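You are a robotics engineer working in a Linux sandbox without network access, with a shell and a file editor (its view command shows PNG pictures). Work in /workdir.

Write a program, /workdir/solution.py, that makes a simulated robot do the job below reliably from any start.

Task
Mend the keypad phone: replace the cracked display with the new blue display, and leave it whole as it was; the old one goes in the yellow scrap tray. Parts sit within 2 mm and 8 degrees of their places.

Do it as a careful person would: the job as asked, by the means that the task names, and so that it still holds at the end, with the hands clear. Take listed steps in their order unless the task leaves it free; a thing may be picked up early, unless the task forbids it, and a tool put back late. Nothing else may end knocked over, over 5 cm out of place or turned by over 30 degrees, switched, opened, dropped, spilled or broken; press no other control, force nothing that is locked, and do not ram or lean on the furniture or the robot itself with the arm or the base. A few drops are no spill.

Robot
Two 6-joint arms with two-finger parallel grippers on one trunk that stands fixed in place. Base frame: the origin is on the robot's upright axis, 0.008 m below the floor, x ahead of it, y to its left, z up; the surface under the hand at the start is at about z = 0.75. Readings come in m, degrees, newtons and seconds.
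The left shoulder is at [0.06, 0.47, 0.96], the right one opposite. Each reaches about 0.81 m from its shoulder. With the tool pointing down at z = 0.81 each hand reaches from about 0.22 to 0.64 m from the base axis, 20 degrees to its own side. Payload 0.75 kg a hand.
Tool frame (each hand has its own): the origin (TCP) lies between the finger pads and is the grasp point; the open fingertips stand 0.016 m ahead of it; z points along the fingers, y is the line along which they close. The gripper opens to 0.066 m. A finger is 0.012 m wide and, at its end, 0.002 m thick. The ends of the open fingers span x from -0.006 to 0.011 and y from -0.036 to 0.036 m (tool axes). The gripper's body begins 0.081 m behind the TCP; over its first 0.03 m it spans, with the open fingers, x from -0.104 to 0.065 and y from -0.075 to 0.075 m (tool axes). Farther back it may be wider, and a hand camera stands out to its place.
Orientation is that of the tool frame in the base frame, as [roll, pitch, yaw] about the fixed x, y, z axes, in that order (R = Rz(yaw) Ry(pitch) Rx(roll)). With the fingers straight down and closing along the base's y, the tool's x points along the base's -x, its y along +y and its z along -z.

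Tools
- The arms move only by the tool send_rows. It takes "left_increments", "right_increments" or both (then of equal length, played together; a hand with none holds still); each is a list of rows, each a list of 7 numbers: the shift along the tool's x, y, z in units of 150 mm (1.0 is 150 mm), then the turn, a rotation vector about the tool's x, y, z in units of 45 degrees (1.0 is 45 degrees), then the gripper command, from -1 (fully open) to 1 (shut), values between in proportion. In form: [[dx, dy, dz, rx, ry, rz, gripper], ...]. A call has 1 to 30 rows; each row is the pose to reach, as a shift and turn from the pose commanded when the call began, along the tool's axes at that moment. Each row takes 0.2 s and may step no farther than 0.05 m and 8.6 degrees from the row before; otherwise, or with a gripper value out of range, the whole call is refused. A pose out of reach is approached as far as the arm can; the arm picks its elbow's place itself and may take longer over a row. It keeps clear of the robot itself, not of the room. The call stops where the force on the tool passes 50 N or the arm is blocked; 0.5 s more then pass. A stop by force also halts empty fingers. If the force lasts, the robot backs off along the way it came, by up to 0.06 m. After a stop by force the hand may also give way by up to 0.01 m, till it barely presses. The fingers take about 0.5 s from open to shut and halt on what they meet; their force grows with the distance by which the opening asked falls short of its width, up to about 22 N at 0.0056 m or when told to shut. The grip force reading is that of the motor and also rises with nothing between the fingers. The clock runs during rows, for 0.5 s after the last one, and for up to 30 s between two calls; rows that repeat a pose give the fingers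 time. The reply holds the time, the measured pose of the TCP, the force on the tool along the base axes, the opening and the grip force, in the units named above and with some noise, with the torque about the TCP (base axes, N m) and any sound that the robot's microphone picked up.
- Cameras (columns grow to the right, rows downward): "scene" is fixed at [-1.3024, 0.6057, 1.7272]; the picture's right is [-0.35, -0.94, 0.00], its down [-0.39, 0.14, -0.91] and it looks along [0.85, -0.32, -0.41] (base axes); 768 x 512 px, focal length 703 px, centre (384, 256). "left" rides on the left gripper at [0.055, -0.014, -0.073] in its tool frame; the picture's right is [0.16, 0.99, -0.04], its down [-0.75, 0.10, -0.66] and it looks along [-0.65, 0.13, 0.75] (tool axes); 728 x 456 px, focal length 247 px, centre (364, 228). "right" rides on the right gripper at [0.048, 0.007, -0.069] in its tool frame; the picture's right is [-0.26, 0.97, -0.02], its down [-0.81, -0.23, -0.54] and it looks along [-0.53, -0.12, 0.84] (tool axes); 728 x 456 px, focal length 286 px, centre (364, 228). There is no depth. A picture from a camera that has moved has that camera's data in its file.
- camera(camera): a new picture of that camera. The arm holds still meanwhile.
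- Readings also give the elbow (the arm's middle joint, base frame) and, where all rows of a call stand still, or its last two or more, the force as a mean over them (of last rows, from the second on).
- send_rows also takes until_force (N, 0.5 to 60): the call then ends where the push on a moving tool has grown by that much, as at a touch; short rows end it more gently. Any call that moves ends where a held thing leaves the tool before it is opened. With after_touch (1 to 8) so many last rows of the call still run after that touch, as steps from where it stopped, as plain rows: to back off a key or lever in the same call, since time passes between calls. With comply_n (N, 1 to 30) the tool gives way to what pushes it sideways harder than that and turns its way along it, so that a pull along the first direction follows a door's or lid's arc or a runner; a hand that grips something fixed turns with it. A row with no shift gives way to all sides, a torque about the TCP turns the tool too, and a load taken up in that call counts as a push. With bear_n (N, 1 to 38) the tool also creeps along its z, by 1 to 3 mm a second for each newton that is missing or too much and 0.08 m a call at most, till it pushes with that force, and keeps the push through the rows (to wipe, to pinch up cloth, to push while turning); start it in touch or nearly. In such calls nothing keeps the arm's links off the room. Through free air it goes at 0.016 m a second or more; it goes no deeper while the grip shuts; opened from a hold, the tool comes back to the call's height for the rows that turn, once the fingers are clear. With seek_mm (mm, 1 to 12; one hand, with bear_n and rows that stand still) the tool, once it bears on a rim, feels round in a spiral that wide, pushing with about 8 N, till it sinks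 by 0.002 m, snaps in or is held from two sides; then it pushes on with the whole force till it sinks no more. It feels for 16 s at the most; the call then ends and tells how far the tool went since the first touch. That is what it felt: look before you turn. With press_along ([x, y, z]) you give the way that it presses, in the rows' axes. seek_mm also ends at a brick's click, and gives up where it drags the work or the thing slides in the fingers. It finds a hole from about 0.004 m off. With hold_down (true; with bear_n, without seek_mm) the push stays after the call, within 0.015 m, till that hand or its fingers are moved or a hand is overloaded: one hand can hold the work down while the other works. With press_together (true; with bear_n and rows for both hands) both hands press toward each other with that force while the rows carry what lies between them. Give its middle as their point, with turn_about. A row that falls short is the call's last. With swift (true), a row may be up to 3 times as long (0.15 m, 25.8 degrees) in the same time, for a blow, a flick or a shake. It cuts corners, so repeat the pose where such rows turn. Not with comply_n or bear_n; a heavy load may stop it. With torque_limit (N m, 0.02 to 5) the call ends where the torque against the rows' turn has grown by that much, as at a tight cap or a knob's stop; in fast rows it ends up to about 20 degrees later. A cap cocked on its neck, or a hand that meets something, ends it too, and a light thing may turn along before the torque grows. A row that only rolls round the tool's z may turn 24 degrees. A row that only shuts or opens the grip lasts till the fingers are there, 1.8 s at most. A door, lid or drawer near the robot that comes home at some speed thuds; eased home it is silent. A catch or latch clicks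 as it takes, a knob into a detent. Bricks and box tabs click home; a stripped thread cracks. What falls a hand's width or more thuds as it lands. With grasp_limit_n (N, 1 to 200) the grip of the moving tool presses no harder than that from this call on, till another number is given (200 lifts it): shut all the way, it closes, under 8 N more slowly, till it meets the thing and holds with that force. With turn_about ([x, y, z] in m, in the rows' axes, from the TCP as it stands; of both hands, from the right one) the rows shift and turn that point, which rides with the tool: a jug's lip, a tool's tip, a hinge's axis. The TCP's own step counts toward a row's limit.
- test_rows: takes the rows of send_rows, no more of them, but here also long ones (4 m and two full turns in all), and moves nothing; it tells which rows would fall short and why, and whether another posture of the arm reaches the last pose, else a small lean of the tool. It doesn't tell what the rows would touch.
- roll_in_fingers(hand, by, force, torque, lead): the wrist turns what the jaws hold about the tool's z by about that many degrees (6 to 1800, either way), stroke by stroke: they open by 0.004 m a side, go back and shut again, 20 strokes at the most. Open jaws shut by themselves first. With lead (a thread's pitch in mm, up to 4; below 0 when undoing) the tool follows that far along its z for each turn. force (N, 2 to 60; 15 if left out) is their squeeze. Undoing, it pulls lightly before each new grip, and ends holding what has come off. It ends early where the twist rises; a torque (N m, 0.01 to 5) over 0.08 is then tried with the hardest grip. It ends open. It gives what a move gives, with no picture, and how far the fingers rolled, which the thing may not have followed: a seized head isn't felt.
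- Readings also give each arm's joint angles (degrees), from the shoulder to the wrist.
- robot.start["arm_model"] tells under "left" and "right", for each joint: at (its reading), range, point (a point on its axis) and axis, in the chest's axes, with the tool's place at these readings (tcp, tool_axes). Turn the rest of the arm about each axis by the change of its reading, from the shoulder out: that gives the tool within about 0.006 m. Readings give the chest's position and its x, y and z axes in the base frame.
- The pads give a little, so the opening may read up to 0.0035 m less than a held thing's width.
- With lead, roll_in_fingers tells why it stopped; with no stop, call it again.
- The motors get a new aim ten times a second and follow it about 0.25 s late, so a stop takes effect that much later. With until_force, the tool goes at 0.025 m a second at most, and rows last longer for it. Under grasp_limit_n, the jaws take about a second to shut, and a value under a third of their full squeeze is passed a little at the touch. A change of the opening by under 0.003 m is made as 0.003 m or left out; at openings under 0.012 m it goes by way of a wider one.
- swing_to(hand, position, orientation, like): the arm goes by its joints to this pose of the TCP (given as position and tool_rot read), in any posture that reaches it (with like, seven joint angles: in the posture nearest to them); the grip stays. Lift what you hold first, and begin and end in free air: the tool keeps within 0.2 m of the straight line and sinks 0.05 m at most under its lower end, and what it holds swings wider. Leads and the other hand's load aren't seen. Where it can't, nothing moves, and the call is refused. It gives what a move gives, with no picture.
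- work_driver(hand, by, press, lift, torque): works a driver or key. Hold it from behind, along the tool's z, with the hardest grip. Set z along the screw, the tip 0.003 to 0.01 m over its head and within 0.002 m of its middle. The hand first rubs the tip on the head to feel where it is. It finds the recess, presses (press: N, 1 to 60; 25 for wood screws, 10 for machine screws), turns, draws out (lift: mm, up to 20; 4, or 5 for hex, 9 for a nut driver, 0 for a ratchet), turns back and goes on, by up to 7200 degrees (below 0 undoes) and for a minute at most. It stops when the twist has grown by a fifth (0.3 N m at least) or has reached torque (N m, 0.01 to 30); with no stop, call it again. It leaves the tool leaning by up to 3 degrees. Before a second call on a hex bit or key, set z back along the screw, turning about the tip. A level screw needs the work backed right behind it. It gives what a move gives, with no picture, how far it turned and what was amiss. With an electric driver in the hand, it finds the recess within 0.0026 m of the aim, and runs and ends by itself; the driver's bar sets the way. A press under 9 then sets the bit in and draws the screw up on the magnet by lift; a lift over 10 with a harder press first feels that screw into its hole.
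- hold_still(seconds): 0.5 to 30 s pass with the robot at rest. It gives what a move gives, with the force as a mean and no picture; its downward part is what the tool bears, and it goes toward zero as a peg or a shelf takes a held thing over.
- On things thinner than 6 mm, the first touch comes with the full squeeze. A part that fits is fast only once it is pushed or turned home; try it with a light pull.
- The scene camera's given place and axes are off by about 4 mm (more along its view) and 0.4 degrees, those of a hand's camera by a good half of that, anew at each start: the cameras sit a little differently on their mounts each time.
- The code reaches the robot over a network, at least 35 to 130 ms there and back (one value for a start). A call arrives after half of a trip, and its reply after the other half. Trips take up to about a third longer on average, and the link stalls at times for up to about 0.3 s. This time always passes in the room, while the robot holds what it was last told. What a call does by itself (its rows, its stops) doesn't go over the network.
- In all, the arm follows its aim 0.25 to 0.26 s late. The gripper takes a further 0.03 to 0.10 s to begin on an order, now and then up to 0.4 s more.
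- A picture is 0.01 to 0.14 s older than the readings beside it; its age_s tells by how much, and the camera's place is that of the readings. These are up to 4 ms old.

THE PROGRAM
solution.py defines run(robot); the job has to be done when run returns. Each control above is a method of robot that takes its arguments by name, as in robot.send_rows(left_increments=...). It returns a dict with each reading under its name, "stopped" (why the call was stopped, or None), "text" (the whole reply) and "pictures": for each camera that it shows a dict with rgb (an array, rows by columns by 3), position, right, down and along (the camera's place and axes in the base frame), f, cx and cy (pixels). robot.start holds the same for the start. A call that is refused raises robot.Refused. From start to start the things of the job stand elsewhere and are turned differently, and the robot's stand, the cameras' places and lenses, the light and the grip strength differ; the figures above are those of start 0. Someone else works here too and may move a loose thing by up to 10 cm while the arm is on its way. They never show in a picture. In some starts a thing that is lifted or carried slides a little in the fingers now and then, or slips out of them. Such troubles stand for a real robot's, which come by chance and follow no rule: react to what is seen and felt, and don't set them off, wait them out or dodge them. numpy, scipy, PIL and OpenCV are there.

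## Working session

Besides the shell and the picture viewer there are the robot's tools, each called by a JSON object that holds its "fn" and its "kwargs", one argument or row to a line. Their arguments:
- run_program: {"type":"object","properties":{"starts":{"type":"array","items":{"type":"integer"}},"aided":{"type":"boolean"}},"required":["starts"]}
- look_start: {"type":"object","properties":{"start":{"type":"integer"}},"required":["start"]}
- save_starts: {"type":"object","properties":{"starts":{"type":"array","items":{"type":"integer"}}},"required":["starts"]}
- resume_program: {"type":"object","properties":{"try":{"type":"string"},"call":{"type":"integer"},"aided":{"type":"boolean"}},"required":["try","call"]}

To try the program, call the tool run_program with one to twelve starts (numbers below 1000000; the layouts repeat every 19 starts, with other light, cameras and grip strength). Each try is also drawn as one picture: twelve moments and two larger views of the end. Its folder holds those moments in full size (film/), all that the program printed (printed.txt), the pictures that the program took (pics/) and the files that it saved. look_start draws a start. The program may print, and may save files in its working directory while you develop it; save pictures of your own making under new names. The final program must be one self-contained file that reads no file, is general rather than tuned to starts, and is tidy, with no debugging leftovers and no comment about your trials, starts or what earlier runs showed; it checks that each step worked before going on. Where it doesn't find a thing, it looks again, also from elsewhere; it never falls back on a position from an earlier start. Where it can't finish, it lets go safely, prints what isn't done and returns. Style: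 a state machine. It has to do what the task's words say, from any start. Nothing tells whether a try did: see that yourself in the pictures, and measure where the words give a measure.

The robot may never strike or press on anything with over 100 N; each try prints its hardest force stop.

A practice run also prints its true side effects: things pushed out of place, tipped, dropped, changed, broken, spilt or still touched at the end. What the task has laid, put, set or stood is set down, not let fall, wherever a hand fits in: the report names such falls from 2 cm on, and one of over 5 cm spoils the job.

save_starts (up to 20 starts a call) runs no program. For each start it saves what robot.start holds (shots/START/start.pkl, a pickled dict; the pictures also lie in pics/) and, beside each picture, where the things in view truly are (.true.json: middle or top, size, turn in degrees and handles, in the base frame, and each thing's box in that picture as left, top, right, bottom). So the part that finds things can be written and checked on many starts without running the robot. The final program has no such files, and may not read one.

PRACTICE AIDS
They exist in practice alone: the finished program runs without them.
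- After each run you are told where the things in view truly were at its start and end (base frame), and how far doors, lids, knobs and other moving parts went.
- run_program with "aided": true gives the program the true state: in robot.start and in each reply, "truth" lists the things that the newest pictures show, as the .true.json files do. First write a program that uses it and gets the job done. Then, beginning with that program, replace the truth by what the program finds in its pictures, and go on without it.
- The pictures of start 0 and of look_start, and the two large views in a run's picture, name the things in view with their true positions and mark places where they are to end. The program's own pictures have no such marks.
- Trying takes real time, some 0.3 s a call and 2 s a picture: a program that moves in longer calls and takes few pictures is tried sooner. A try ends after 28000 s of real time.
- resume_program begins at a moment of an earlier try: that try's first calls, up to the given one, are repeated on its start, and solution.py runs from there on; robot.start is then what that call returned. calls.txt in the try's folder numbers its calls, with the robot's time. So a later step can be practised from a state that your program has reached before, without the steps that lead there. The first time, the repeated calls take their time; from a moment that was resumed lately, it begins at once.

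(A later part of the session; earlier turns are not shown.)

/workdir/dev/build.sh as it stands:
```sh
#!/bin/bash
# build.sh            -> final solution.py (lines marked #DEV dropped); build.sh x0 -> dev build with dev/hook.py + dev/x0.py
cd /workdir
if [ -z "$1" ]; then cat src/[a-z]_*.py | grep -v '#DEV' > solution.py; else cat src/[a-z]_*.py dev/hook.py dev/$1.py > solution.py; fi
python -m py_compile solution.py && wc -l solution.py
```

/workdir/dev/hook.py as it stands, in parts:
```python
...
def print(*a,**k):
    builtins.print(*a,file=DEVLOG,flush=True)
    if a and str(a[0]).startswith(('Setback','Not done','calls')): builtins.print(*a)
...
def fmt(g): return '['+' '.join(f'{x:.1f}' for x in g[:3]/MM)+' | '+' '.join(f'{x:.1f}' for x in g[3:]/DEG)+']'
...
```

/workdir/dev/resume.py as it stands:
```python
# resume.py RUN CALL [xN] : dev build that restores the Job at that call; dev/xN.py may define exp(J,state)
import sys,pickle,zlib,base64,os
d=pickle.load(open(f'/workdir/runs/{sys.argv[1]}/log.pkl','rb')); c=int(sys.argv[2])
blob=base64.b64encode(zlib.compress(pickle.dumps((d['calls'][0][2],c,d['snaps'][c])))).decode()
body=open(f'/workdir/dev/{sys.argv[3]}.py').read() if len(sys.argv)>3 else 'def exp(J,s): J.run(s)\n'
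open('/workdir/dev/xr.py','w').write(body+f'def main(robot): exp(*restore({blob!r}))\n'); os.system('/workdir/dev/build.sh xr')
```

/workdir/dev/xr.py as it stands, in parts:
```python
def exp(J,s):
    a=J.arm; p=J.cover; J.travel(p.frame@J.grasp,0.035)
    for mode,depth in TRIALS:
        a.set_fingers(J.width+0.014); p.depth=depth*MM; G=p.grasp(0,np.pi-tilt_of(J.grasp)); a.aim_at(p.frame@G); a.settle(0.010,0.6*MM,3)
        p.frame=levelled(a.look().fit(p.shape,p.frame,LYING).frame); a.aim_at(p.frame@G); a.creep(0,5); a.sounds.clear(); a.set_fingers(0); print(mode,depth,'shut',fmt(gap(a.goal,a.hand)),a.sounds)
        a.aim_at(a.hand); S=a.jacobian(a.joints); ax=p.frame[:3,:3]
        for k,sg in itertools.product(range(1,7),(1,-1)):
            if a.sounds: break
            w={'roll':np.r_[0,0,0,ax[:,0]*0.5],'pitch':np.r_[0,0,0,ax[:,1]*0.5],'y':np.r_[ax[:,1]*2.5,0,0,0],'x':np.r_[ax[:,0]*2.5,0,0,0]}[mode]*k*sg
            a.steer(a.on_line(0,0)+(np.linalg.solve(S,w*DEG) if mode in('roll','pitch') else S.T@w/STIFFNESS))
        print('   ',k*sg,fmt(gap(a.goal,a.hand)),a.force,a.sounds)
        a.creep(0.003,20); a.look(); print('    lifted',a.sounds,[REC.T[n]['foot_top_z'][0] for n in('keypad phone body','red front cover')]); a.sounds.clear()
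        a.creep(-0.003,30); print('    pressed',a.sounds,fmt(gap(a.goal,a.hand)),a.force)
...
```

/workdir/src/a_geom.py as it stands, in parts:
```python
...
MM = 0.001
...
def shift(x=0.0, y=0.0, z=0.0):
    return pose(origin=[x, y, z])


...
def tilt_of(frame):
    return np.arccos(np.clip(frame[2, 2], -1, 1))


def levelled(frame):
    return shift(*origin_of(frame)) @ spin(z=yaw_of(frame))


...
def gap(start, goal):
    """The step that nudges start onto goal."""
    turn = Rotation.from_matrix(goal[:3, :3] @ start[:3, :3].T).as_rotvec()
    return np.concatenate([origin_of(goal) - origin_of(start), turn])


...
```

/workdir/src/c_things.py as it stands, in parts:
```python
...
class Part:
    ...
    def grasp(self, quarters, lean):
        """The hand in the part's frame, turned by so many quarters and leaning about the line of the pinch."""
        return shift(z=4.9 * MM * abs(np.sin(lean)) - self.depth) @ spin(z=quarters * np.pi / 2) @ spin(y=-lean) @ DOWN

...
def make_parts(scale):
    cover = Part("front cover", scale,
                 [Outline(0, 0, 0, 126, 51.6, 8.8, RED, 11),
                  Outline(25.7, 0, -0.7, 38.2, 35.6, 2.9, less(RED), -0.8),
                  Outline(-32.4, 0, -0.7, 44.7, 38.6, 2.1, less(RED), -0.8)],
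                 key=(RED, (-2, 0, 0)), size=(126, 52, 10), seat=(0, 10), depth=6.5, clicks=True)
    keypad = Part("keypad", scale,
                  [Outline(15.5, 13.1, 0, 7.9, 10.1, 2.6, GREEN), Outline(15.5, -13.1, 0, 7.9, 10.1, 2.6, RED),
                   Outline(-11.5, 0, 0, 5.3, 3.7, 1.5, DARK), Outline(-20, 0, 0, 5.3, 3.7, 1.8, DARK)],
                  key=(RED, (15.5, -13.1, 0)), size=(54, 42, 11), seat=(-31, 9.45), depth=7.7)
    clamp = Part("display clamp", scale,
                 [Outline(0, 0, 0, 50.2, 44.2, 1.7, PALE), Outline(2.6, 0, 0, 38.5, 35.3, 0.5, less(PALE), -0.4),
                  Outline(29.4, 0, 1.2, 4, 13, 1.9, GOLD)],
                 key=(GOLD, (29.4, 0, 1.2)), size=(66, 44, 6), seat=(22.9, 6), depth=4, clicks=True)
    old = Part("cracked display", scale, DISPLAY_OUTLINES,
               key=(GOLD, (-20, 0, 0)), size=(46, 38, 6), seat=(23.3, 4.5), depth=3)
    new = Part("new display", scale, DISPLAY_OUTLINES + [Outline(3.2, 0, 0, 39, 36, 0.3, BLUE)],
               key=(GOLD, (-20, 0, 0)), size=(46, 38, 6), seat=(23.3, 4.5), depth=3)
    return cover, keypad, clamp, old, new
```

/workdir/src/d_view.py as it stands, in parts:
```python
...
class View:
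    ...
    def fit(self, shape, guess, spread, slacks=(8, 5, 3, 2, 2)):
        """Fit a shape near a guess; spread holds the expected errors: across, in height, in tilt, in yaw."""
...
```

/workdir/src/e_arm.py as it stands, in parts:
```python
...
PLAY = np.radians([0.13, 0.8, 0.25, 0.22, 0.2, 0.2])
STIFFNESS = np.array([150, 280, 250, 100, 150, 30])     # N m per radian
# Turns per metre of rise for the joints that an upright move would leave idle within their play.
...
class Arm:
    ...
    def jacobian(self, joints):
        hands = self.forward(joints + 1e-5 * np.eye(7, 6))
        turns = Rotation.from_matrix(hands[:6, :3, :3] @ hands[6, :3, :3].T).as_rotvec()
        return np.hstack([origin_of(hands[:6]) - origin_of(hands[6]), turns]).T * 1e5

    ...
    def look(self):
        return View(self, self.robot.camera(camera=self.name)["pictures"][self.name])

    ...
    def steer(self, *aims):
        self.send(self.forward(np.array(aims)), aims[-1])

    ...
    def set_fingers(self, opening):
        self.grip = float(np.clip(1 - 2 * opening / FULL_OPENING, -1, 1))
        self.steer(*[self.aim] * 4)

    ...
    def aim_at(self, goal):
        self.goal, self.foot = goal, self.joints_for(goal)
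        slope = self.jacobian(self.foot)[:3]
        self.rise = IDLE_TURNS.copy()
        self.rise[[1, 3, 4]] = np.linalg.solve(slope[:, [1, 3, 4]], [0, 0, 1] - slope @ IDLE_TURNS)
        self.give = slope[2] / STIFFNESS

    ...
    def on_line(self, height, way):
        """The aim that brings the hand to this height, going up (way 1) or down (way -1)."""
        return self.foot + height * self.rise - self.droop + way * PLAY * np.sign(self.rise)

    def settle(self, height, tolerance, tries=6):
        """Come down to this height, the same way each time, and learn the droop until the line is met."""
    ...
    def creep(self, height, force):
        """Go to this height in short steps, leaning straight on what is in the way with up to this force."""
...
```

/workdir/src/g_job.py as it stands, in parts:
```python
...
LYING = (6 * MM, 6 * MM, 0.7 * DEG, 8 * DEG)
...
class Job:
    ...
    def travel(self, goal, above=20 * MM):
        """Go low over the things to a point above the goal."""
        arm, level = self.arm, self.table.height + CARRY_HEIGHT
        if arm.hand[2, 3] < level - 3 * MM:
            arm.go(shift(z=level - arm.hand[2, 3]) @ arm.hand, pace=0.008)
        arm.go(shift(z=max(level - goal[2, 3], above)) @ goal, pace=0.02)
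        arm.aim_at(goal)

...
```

```bash
cd /workdir && sed -i "s/body+f'def main(robot): exp(\*restore({blob!r}))\\\\n'/body+f'BLOB={blob!r}\\\\ndef main(robot): exp(*restore(BLOB))\\\\n'/" dev/resume.py && tail -1 dev/resume.py && sed -i 's/STIFFNESS = np.array(\[150, 280, 250, 100, 150, 30\])/STIFFNESS = np.array([150, 300, 250, 100, 200, 10])/' src/e_arm.py && cat > dev/x5.py <<'E'
def exp(J,s):
    a=J.arm; p=J.cover; J.travel(p.frame@J.grasp,0.035)
    def zs(): a.look(); return [REC.T[n]['foot_top_z'][0] for n in('keypad phone body','red front cover')]
    for mode,depth in TRIALS:
        a.set_fingers(J.width+0.014); p.depth=depth*MM; G=p.grasp(0,np.pi-tilt_of(J.grasp)); a.aim_at(p.frame@G); a.settle(0.010,0.6*MM,3)
        p.frame=levelled(a.look().fit(p.shape,p.frame,LYING).frame); a.aim_at(p.frame@G); a.creep(0,5); a.sounds.clear(); a.set_fingers(0); print(mode,depth,'shut',fmt(gap(a.goal,a.hand)),a.sounds)
        a.aim_at(a.hand); S=a.jacobian(a.joints); ax=p.frame[:3,:3]
        a.creep(0.002,20); z=zs(); print('    lifted',a.sounds,z); a.sounds.clear()
        if z[0]>0.6945:
          for F in (5,9,14,20):
            d=a.droop; a.droop=d-S[:3].T@(ax[:,'xy'.index(mode[-1])]*F*(-1 if mode[0]=='-' else 1))/STIFFNESS
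            a.steer(a.on_line(a.height,0)); print('    jam',F,fmt(gap(a.goal,a.hand)),a.force,a.sounds)
            if not a.sounds: a.creep(0.0035,20); print('    up ',F,fmt(gap(a.goal,a.hand)),a.force,a.sounds)
            a.droop=d; a.steer(a.on_line(a.height,0))
            if a.sounds: break
            a.creep(0.001,3)
          a.creep(0.004,20); print('    now',zs())
        a.sounds.clear(); a.creep(-0.003,15); print('    pressed',a.sounds,fmt(gap(a.goal,a.hand)),a.force); a.steer(a.on_line(a.height,-0.5))
TRIALS=[('y',4),('-y',4),('x',4),('-x',4),('y',4),('-y',4)]
E
python dev/resume.py 018_start3 53 x5
```

```text
open('/workdir/dev/xr.py','w').write(body+f'BLOB={blob!r}\ndef main(robot): exp(*restore(BLOB))\n'); os.system('/workdir/dev/build.sh xr')
1205 solution.py
```

{"fn": "resume_program", "kwargs": {
  "try": "018_start3",
  "call": 53,
  "aided": true
}}

```text
start 3: the program ran to its end; ended at 395 s after 363 calls; force stops 0; side effects: kp cover is still touched; picture: runs/022_start3/film.png
truly, at the start (base frame, m): new blue display middle [0.397, -0.268, 0.699], turned -62.0 degrees; white keypad middle [0.409, -0.084, 0.705], turned -96.0 degrees; keypad phone body middle [0.437, -0.087, 0.698], turned -96.0 degrees; red front cover middle [0.437, -0.087, 0.705], turned -96.0 degrees; cracked display middle [0.457, -0.09, 0.703], turned -96.0 degrees; scrap top [0.494, 0.075, 0.689], turned -98.0 degrees; spare part board middle [0.397, -0.265, 0.691], turned -85.0 degrees; yellow scrap tray middle [0.494, 0.075, 0.695], turned -98.0 degrees; brass thumb nut middle [0.379, 0.289, 0.698], turned -103.0 degrees; yellow screen adapter middle [0.446, 0.274, 0.7], turned -103.0 degrees; leaflet middle [0.687, -0.082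, 0.802], turned -99.0 degrees; blue processor board middle [0.518, 0.258, 0.698], turned -103.0 degrees; fixture parts board middle [0.454, 0.308, 0.691], turned -103.0 degrees; brass thumb nut middle [0.393, 0.355, 0.698], turned -103.0 degrees; red power adapter middle [0.461, 0.34, 0.7], turned -103.0 degrees; green radio board middle [0.532, 0.324, 0.698], turned -103.0 degrees
truly, at the end (base frame, m): new blue display middle [0.397, -0.268, 0.699], turned -62.0 degrees; white keypad middle [0.435, -0.091, 0.706], turned -90.0 degrees; keypad phone body middle [0.463, -0.091, 0.701], turned -91.0 degrees; steel display clamp middle [0.486, -0.092, 0.709], turned -91.0 degrees; red front cover middle [0.463, -0.091, 0.709], turned -90.0 degrees; cracked display middle [0.484, -0.091, 0.707], turned -90.0 degrees; scrap top [0.494, 0.075, 0.689], turned -98.0 degrees; yellow scrap tray middle [0.494, 0.075, 0.695], turned -98.0 degrees; spare part board middle [0.397, -0.265, 0.691], turned -85.0 degrees; leaflet middle [0.687, -0.082, 0.802], turned -99.0 degrees; brass thumb nut middle [0.393, 0.355, 0.698], turned -103.0 degrees; brass thumb nut middle [0.379, 0.289, 0.698], turned -103.0 degrees; red power adapter middle [0.461, 0.34, 0.7], turned -103.0 degrees; yellow screen adapter middle [0.446, 0.274, 0.7], turned -103.0 degrees; fixture parts board middle [0.454, 0.308, 0.691], turned -103.0 degrees; green radio board middle [0.532, 0.324, 0.698], turned -103.0 degrees
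calls 417 pictures 16 real s 280
```

```bash
cd /workdir && awk '/heard/{print prev; print; next} !/^        \./{print} {prev=$0}' runs/022_start3/dev.txt
```

```text
        . 65 creep 0.0 1.1 [-0.8 -2.9 -0.4 | -0.8 0.3 0.1] [-2.1 -2.1  0.9]
      #66 heard pop stopped None
y 4 shut [-0.6 0.2 -0.5 | -0.2 0.1 0.2] ['pop']
    lifted ['pop'] [0.694, 0.703]
        . 71 creep 0.6 -0.9 [0.5 0.2 1.0 | 0.1 0.1 0.2] [-0.8 -2.   4.1]
      #72 heard snap stopped None
    pressed ['snap'] [0.0 -0.3 -0.3 | 0.1 -0.0 0.2] [-2.4 -0.7 16.6]
-y 4 shut [0.3 -0.3 -0.5 | 0.2 -0.1 -0.0] []
-y 4 shut [0.3 -0.3 -0.5 | 0.2 -0.1 -0.0] []
      #96 heard pop stopped None
    lifted ['pop'] [0.695, 0.703]
    jam 5 [0.2 -0.4 0.9 | -0.3 0.0 0.0] [1.8 3.9 3. ] []
    up  5 [3.5 -0.8 7.5 | -0.3 -0.7 -0.1] [ 4.8  4.2 -4.4] []
    jam 9 [0.1 -0.7 2.3 | -0.2 -0.1 0.0] [ 2.3  6.2 -1.8] []
    up  9 [-0.4 -1.1 3.6 | -0.7 -0.0 -0.2] [ 1.4  5.3 -0.5] []
    jam 14 [0.1 -0.5 1.1 | -0.1 -0.1 -0.0] [ 2.6 10.5  1.8] []
    up  14 [13.8 -16.3 6.2 | -1.1 -0.1 -1.4] [ 1.7  0.6 -4.3] []
        . 133 creep 0.0 1.4 [-0.0 0.3 0.9 | -0.1 0.1 -0.1] [-1.4 -0.9  1.6]
      #134 heard snap stopped None
    jam 20 [-0.1 -0.5 -0.1 | -0.1 0.0 -0.0] [ 6.2 16.9  2.4] ['snap']
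    jam 20 [-0.1 -0.5 -0.1 | -0.1 0.0 -0.0] [ 6.2 16.9  2.4] ['snap']
      #136 heard pop stopped None
    now [0.698, 0.706]
        . 148 creep 2.9 1.7 [1.2 0.4 3.4 | -0.0 -0.4 0.6] [-1.4 -1.1  8.6]
      #149 heard snap stopped None
    pressed ['snap'] [0.1 -0.0 -0.3 | -0.0 -0.1 -0.0] [-2.4 -2.2 15.9]
x 4 shut [-0.1 -0.4 -0.6 | 0.0 0.1 -0.0] []
x 4 shut [-0.1 -0.4 -0.6 | 0.0 0.1 -0.0] []
      #167 heard pop stopped None
    lifted ['pop'] [0.695, 0.703]
    jam 5 [0.4 0.2 2.4 | -0.3 0.0 0.1] [-5.  -1.9 -0.8] []
    up  5 [0.4 0.0 3.6 | -0.6 0.1 0.0] [-3.9 -1.3 -3.5] []
    jam 9 [2.2 0.8 4.7 | -0.2 -0.4 0.2] [-4.8 -1.2  1. ] []
    up  9 [11.1 -4.6 4.5 | 0.3 -0.8 -1.8] [ 0.3  1.9 19.1] []
    jam 14 [11.3 -3.4 4.6 | 0.3 -1.2 -1.8] [-0.4  4.1 -1.9] []
    up  14 [15.6 -6.3 4.6 | 0.5 -1.2 -2.2] [ 1.4  5.7 18.1] []
    jam 20 [21.8 -9.5 6.1 | 0.5 -2.0 -2.5] [-1.7  1.2 -1.8] []
    up  20 [29.6 -22.3 4.3 | -0.4 -1.8 -2.6] [ 2.1  2.3 17.5] []
    now [0.694, 0.702]
    pressed [] [21.0 -15.6 3.4 | -0.1 -1.2 -1.4] [ 7.6  0.  18.2]
-x 4 shut [3.8 -1.2 4.6 | 0.3 -0.3 -0.5] []
    lifted [] [0.693, 0.702]
    pressed [] [1.7 1.0 -0.1 | 0.5 -0.3 -0.1] [ 0.4  0.7 16. ]
y 4 shut [-0.1 -0.9 -1.1 | -0.1 0.2 -0.1] []
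    lifted [] [0.695, 0.703]
    jam 5 [-2.5 5.5 1.0 | 0.4 -0.1 0.1] [1.  1.2 0.2] []
    up  5 [-4.4 5.0 3.2 | -0.2 0.3 0.1] [-1.1  0.8 -3.1] []
    jam 9 [-2.0 2.2 0.8 | -0.1 0.1 -0.7] [-0.2 -3.5 -0.3] []
    up  9 [-5.8 7.8 2.9 | 0.1 0.1 0.6] [ 0.6 -0.5 -3.9] []
    jam 14 [-2.7 3.0 0.6 | 0.3 0.2 -1.1] [-1.7 -5.4  0.4] []
    up  14 [-8.6 17.3 7.5 | 1.2 -0.4 0.9] [ 3.2  3.9 -2.5] []
    jam 20 [-4.4 12.8 5.9 | 1.4 -0.3 0.8] [ 0.9 -1.1 -1.1] []
    up  20 [-17.2 24.1 3.3 | 1.6 0.2 1.5] [-2.5 -2.2  5.6] []
    now [0.698, 0.706]
    pressed [] [0.3 0.3 -0.2 | 0.2 0.1 0.2] [ 0.1  1.5 16.2]
-y 4 shut [-0.4 -1.0 -0.8 | -0.1 0.2 0.0] []
    lifted [] [0.695, 0.704]
    jam 5 [5.1 -5.4 1.8 | -0.4 0.1 -0.6] [ 1.2  0.8 -0.9] []
    up  5 [5.5 -6.4 5.3 | -0.8 -0.2 -0.6] [ 1.8  2.  -4.1] []
    jam 9 [3.9 -7.9 1.4 | -0.5 0.2 -0.5] [-0.8  1.   2.1] []
    up  9 [5.2 -12.1 3.4 | -1.4 0.6 -0.6] [-2.4 -1.5 -2.4] []
    jam 14 [0.1 -1.6 0.6 | -0.2 0.2 0.7] [ 4.  10.5  4.7] []
    up  14 [11.7 -17.8 3.2 | -1.5 0.1 -1.2] [ 3.1  3.4 -3.2] []
    jam 20 [1.6 -7.0 0.6 | -0.8 0.3 0.6] [1.1 5.1 9.3] []
    up  20 [15.6 -25.4 4.4 | -2.1 -0.1 -1.7] [ 1.3  1.9 -2.7] []
    now [0.696, 0.704]
    pressed [] [0.6 0.2 -0.3 | 0.4 -0.1 0.2] [ 1.1  0.9 15.3]
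calls 417 pictures 16 real s 280
```

```bash
cd /workdir
cat > dev/x5.py <<'E'
def exp(J,s):
    a=J.arm; p=J.part; J.travel(p.frame@J.grasp,0.035)
    def zs(): a.look(); return np.array([REC.T[n]['centre'][2] for n in('keypad phone body',{J.cover:'red front cover',J.clamp:'steel display clamp'}[p])])/MM
    z0=zs()
    for mode,amount in TRIALS:
        a.set_fingers(J.width+0.014); G=p.grasp(0,np.pi-tilt_of(J.grasp))
        if mode=='off': G=shift(y=amount*MM)@G
        a.aim_at(p.frame@G); a.settle(0.008,0.6*MM,3)
        a.creep(0,5); a.sounds.clear(); g=gap(p.frame@p.grasp(0,np.pi-tilt_of(J.grasp)),a.hand); a.set_fingers(0); print(mode,amount,'before',fmt(g),'shut',a.sounds)
        a.aim_at(a.hand)
        if mode=='tug':
            a.steer(a.on_line(0,1)+amount*a.give,a.on_line(0.002,0)); print('    tug',fmt(gap(a.goal,a.hand)),a.sounds)
        if a.height<0.003: a.creep(0.0035,20)
        print('    lifted',a.sounds,zs()-z0)
        a.sounds.clear(); a.creep(-0.003,FORCE); print('    pressed',a.sounds,fmt(gap(a.goal,a.hand)),a.force); a.steer(a.on_line(a.height,-0.5))
FORCE=10
TRIALS=[('off',3),('off',-3),('off',2),('off',-2),('off',4),('off',-4),('tug',12),('tug',12),('tug',20),('tug',20)]
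E
sed -i 's/depth=6.5, clicks/depth=5.5, clicks/' src/c_things.py; python dev/resume.py 018_start3 53 x5
```

```text
1203 solution.py
```

{"fn": "resume_program", "kwargs": {
  "try": "018_start3",
  "call": 53,
  "aided": true
}}

```text
start 3: the program ran to its end; ended at 312 s after 235 calls; force stops 0; side effects: kp cover is still touched; picture: runs/023_start3/film.png
truly, at the start (base frame, m): new blue display middle [0.397, -0.268, 0.699], turned -62.0 degrees; white keypad middle [0.409, -0.084, 0.705], turned -96.0 degrees; keypad phone body middle [0.437, -0.087, 0.698], turned -96.0 degrees; red front cover middle [0.437, -0.087, 0.705], turned -96.0 degrees; cracked display middle [0.457, -0.09, 0.703], turned -96.0 degrees; scrap top [0.494, 0.075, 0.689], turned -98.0 degrees; spare part board middle [0.397, -0.265, 0.691], turned -85.0 degrees; yellow scrap tray middle [0.494, 0.075, 0.695], turned -98.0 degrees; brass thumb nut middle [0.379, 0.289, 0.698], turned -103.0 degrees; yellow screen adapter middle [0.446, 0.274, 0.7], turned -103.0 degrees; leaflet middle [0.687, -0.082, 0.802], turned -99.0 degrees; blue processor board middle [0.518, 0.258, 0.698], turned -103.0 degrees; fixture parts board middle [0.454, 0.308, 0.691], turned -103.0 degrees; brass thumb nut middle [0.393, 0.355, 0.698], turned -103.0 degrees; red power adapter middle [0.461, 0.34, 0.7], turned -103.0 degrees; green radio board middle [0.532, 0.324, 0.698], turned -103.0 degrees
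truly, at the end (base frame, m): new blue display middle [0.397, -0.268, 0.699], turned -62.0 degrees; white keypad middle [0.409, -0.084, 0.705], turned -96.0 degrees; keypad phone body middle [0.437, -0.087, 0.698], turned -96.0 degrees; steel display clamp middle [0.46, -0.09, 0.704], turned -96.0 degrees; red front cover middle [0.437, -0.087, 0.705], turned -96.0 degrees; cracked display middle [0.458, -0.089, 0.703], turned -96.0 degrees; scrap top [0.494, 0.075, 0.689], turned -98.0 degrees; yellow scrap tray middle [0.494, 0.075, 0.695], turned -98.0 degrees; spare part board middle [0.397, -0.265, 0.691], turned -85.0 degrees; leaflet middle [0.687, -0.082, 0.802], turned -99.0 degrees; brass thumb nut middle [0.393, 0.355, 0.698], turned -103.0 degrees; brass thumb nut middle [0.379, 0.289, 0.698], turned -103.0 degrees; red power adapter middle [0.461, 0.34, 0.7], turned -103.0 degrees; yellow screen adapter middle [0.446, 0.274, 0.7], turned -103.0 degrees; fixture parts board middle [0.454, 0.308, 0.691], turned -103.0 degrees; green radio board middle [0.532, 0.324, 0.698], turned -103.0 degrees
calls 289 pictures 11 real s 182
```

```bash
cd /workdir && grep -v -e '^        \.' -e heard runs/023_start3/dev.txt
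```

```text
off 3 before [0.8 2.0 -0.1 | -0.1 -0.1 -0.2] shut []
    lifted ['pop'] [0. 3.]
    pressed ['snap'] [0.3 0.1 -0.2 | 0.1 -0.3 0.2] [-3.2 -2.5 12.3]
off -3 before [-0.1 -3.5 -0.3 | -0.2 0.1 -0.1] shut []
    lifted ['pop'] [10. 11.]
    pressed ['snap'] [0.4 -0.1 -0.4 | -0.1 0.0 -0.0] [-0.1 -1.  10.2]
off 2 before [0.7 2.7 0.2 | 0.1 -0.1 0.1] shut []
    lifted ['pop'] [3. 3.]
    pressed ['snap'] [0.1 0.2 0.1 | -0.1 -0.1 -0.0] [-0.3 -1.4 10.9]
off -2 before [0.1 -1.4 0.2 | 0.2 -0.1 0.1] shut []
    lifted ['pop'] [3. 4.]
    pressed ['snap'] [0.2 -0.1 -0.2 | 0.1 -0.2 -0.0] [-0.7  1.1 11.6]
off 4 before [1.3 3.7 0.3 | 0.1 -0.0 -0.0] shut []
    lifted ['pop'] [2. 3.]
    pressed ['snap'] [0.2 0.0 0.0 | 0.0 0.0 0.0] [-2.5 -2.9 10.4]
off -4 before [-1.0 -4.1 0.4 | -0.1 0.2 -0.1] shut []
    lifted ['pop'] [2. 3.]
    pressed ['snap'] [0.8 1.2 0.2 | 0.3 -0.2 -0.1] [ 1.3  2.5 10.9]
tug 12 before [-1.1 -1.4 0.3 | -0.5 0.4 0.1] shut []
    tug [-0.3 -0.1 0.2 | -0.2 0.0 0.0] []
    lifted ['pop'] [2. 3.]
    pressed ['snap'] [-0.1 0.1 -0.2 | -0.2 0.0 0.1] [-0.7 -0.9 10.7]
tug 12 before [0.3 0.3 0.3 | 0.0 0.1 0.0] shut []
    tug [-0.1 -0.0 0.1 | -0.0 -0.1 -0.0] []
    lifted ['pop'] [3. 3.]
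    pressed ['snap'] [0.3 -0.2 0.1 | 0.1 0.1 0.0] [ 0.4  0.6 11.5]
tug 20 before [-0.3 0.8 -0.0 | 0.1 0.1 -0.1] shut []
    tug [-0.1 -0.1 0.1 | -0.1 0.0 0.0] []
    lifted ['pop'] [3. 4.]
    pressed ['snap'] [0.0 -0.3 -0.1 | 0.1 -0.1 -0.1] [-3.2 -3.3 11.1]
tug 20 before [-0.3 -0.0 -1.0 | 0.2 0.2 -0.3] shut []
    tug [-0.1 0.1 0.1 | -0.1 -0.1 -0.0] []
    lifted ['pop'] [2. 3.]
    pressed ['snap'] [0.3 0.2 -0.2 | 0.1 -0.0 -0.1] [-0.2 -0.6 10.9]
calls 289 pictures 11 real s 182
```

```bash
cd /workdir && ls -la . src dev runs | head -150 && wc -l src/*.py
```

```text
.:
total 116
drwxr-xr-x 10 agent agent  4096 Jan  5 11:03 .
drwxr-xr-x 22 root  root   4096 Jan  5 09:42 ..
drwxr-xr-x  2 agent agent  4096 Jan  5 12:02 __pycache__
drwxr-xr-x  2 agent agent  4096 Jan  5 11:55 dev
drwxr-xr-x  2 agent agent  4096 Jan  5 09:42 pics
drwxr-xr-x 37 agent agent  4096 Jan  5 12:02 runs
drwxr-xr-x 21 agent agent  4096 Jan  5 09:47 shots
-rw-r--r--  1 agent agent 66792 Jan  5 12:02 solution.py
drwxr-xr-x  2 agent agent  4096 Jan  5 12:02 src
drwxr-xr-x  3 agent agent  4096 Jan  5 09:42 start0
drwxr-xr-x  2 agent agent  4096 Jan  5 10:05 tmp

dev:
total 196
drwxr-xr-x  2 agent agent  4096 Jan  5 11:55 .
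drwxr-xr-x 10 agent agent  4096 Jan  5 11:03 ..
-rw-r--r--  1 agent agent  2011 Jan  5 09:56 base0.py
-rwxr-xr-x  1 agent agent   340 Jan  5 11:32 build.sh
-rw-r--r--  1 agent agent   819 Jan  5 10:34 cal0.py
-rw-r--r--  1 agent agent   637 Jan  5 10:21 crop.py
-rw-r--r--  1 agent agent  1771 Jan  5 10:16 ctl0.py
-rw-r--r--  1 agent agent  3484 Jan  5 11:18 env.py
-rw-r--r--  1 agent agent  3418 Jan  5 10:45 hack0.py
-rw-r--r--  1 agent agent  4533 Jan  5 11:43 hook.py
-rw-r--r--  1 agent agent   976 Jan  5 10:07 kin0.py
-rw-r--r--  1 agent agent  1517 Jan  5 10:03 lib.py
-rw-r--r--  1 agent agent   542 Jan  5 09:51 mont.py
-rw-r--r--  1 agent agent  2754 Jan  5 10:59 refine.py
-rw-r--r--  1 agent agent   563 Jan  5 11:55 resume.py
-rw-r--r--  1 agent agent   944 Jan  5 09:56 t1.py
-rw-r--r--  1 agent agent  1118 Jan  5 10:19 t10.py
-rw-r--r--  1 agent agent   286 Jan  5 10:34 t11.py
-rw-r--r--  1 agent agent  1844 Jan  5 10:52 t12.py
-rw-r--r--  1 agent agent   394 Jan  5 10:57 t13.py
-rw-r--r--  1 agent agent   810 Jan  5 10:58 t14.py
-rw-r--r--  1 agent agent   645 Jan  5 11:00 t15.py
-rw-r--r--  1 agent agent  2561 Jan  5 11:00 t16.py
-rw-r--r--  1 agent agent   326 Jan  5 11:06 t17.py
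-rw-r--r--  1 agent agent   273 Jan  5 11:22 t18.py
-rw-r--r--  1 agent agent  1390 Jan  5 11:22 t19.py
-rw-r--r--  1 agent agent   456 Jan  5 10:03 t2.py
-rw-r--r--  1 agent agent   721 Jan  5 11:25 t20.py
-rw-r--r--  1 agent agent   872 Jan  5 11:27 t21.py
-rw-r--r--  1 agent agent   376 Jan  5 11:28 t22.py
-rw-r--r--  1 agent agent   506 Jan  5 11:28 t23.py
-rw-r--r--  1 agent agent  1250 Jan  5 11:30 t24.py
-rw-r--r--  1 agent agent  3654 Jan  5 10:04 t3.py
-rw-r--r--  1 agent agent  2536 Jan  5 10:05 t4.py
-rw-r--r--  1 agent agent  2048 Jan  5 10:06 t5.py
-rw-r--r--  1 agent agent  1902 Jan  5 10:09 t6.py
-rw-r--r--  1 agent agent   651 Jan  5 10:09 t7.py
-rw-r--r--  1 agent agent   937 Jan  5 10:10 t8.py
-rw-r--r--  1 agent agent  3638 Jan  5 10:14 t9.py
-rw-r--r--  1 agent agent    38 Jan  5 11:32 x0.py
-rw-r--r--  1 agent agent  2244 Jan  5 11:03 x1.py
-rw-r--r--  1 agent agent  1378 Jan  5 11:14 x2.py
-rw-r--r--  1 agent agent   914 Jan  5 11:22 x3.py
-rw-r--r--  1 agent agent   628 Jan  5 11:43 x4.py
-rw-r--r--  1 agent agent  1143 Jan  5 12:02 x5.py
-rw-r--r--  1 agent agent 11100 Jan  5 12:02 xr.py

runs:
total 148
drwxr-xr-x 37 agent agent 4096 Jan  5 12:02 .
drwxr-xr-x 10 agent agent 4096 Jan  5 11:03 ..
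drwxr-xr-x  4 agent agent 4096 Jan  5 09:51 002_start0
drwxr-xr-x  4 agent agent 4096 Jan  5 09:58 003_start0
drwxr-xr-x  4 agent agent 4096 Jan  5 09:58 003_start6
drwxr-xr-x  4 agent agent 4096 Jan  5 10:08 004_start0
drwxr-xr-x  4 agent agent 4096 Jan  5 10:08 004_start1
drwxr-xr-x  4 agent agent 4096 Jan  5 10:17 005_start0
drwxr-xr-x  4 agent agent 4096 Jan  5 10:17 005_start1
drwxr-xr-x  4 agent agent 4096 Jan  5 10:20 006_start0
drwxr-xr-x  4 agent agent 4096 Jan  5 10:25 007_start0
drwxr-xr-x  4 agent agent 4096 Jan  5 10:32 008_start0
drwxr-xr-x  4 agent agent 4096 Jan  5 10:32 008_start1
drwxr-xr-x  4 agent agent 4096 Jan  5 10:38 009_start0
drwxr-xr-x  4 agent agent 4096 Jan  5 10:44 010_start0
drwxr-xr-x  4 agent agent 4096 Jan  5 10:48 011_start0
drwxr-xr-x  4 agent agent 4096 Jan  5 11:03 012_start1
drwxr-xr-x  4 agent agent 4096 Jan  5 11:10 013_start1
drwxr-xr-x  4 agent agent 4096 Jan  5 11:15 014_start2
drwxr-xr-x  4 agent agent 4096 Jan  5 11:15 014_start3
drwxr-xr-x  4 agent agent 4096 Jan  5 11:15 014_start4
drwxr-xr-x  4 agent agent 4096 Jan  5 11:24 015_start2
drwxr-xr-x  4 agent agent 4096 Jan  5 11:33 016_start0
drwxr-xr-x  4 agent agent 4096 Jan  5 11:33 016_start3
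drwxr-xr-x  4 agent agent 4096 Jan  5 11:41 017_start0
drwxr-xr-x  4 agent agent 4096 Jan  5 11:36 017_start3
drwxr-xr-x  4 agent agent 4096 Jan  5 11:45 018_start3
drwxr-xr-x  4 agent agent 4096 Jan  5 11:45 018_start5
drwxr-xr-x  4 agent agent 4096 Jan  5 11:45 018_start6
drwxr-xr-x  4 agent agent 4096 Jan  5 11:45 018_start7
drwxr-xr-x  4 agent agent 4096 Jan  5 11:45 018_start8
drwxr-xr-x  4 agent agent 4096 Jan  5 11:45 018_start9
drwxr-xr-x  4 agent agent 4096 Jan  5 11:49 019_start3
drwxr-xr-x  4 agent agent 4096 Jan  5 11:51 020_start3
drwxr-xr-x  4 agent agent 4096 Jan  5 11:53 021_start3
drwxr-xr-x  4 agent agent 4096 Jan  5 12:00 022_start3
drwxr-xr-x  4 agent agent 4096 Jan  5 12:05 023_start3

src:
total 72
drwxr-xr-x  2 agent agent  4096 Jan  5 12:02 .
drwxr-xr-x 10 agent agent  4096 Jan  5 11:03 ..
-rw-r--r--  1 agent agent  2632 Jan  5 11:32 a_geom.py
-rw-r--r--  1 agent agent  3134 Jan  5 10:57 b_shapes.py
-rw-r--r--  1 agent agent  3113 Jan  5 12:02 c_things.py
-rw-r--r--  1 agent agent  8294 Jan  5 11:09 d_view.py
-rw-r--r--  1 agent agent 13382 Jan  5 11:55 e_arm.py
-rw-r--r--  1 agent agent  3045 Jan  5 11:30 f_table.py
-rw-r--r--  1 agent agent 17559 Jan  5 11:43 g_job.py
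   96 src/a_geom.py
   74 src/b_shapes.py
   53 src/c_things.py
  159 src/d_view.py
  270 src/e_arm.py
   68 src/f_table.py
  392 src/g_job.py
 1112 total
```

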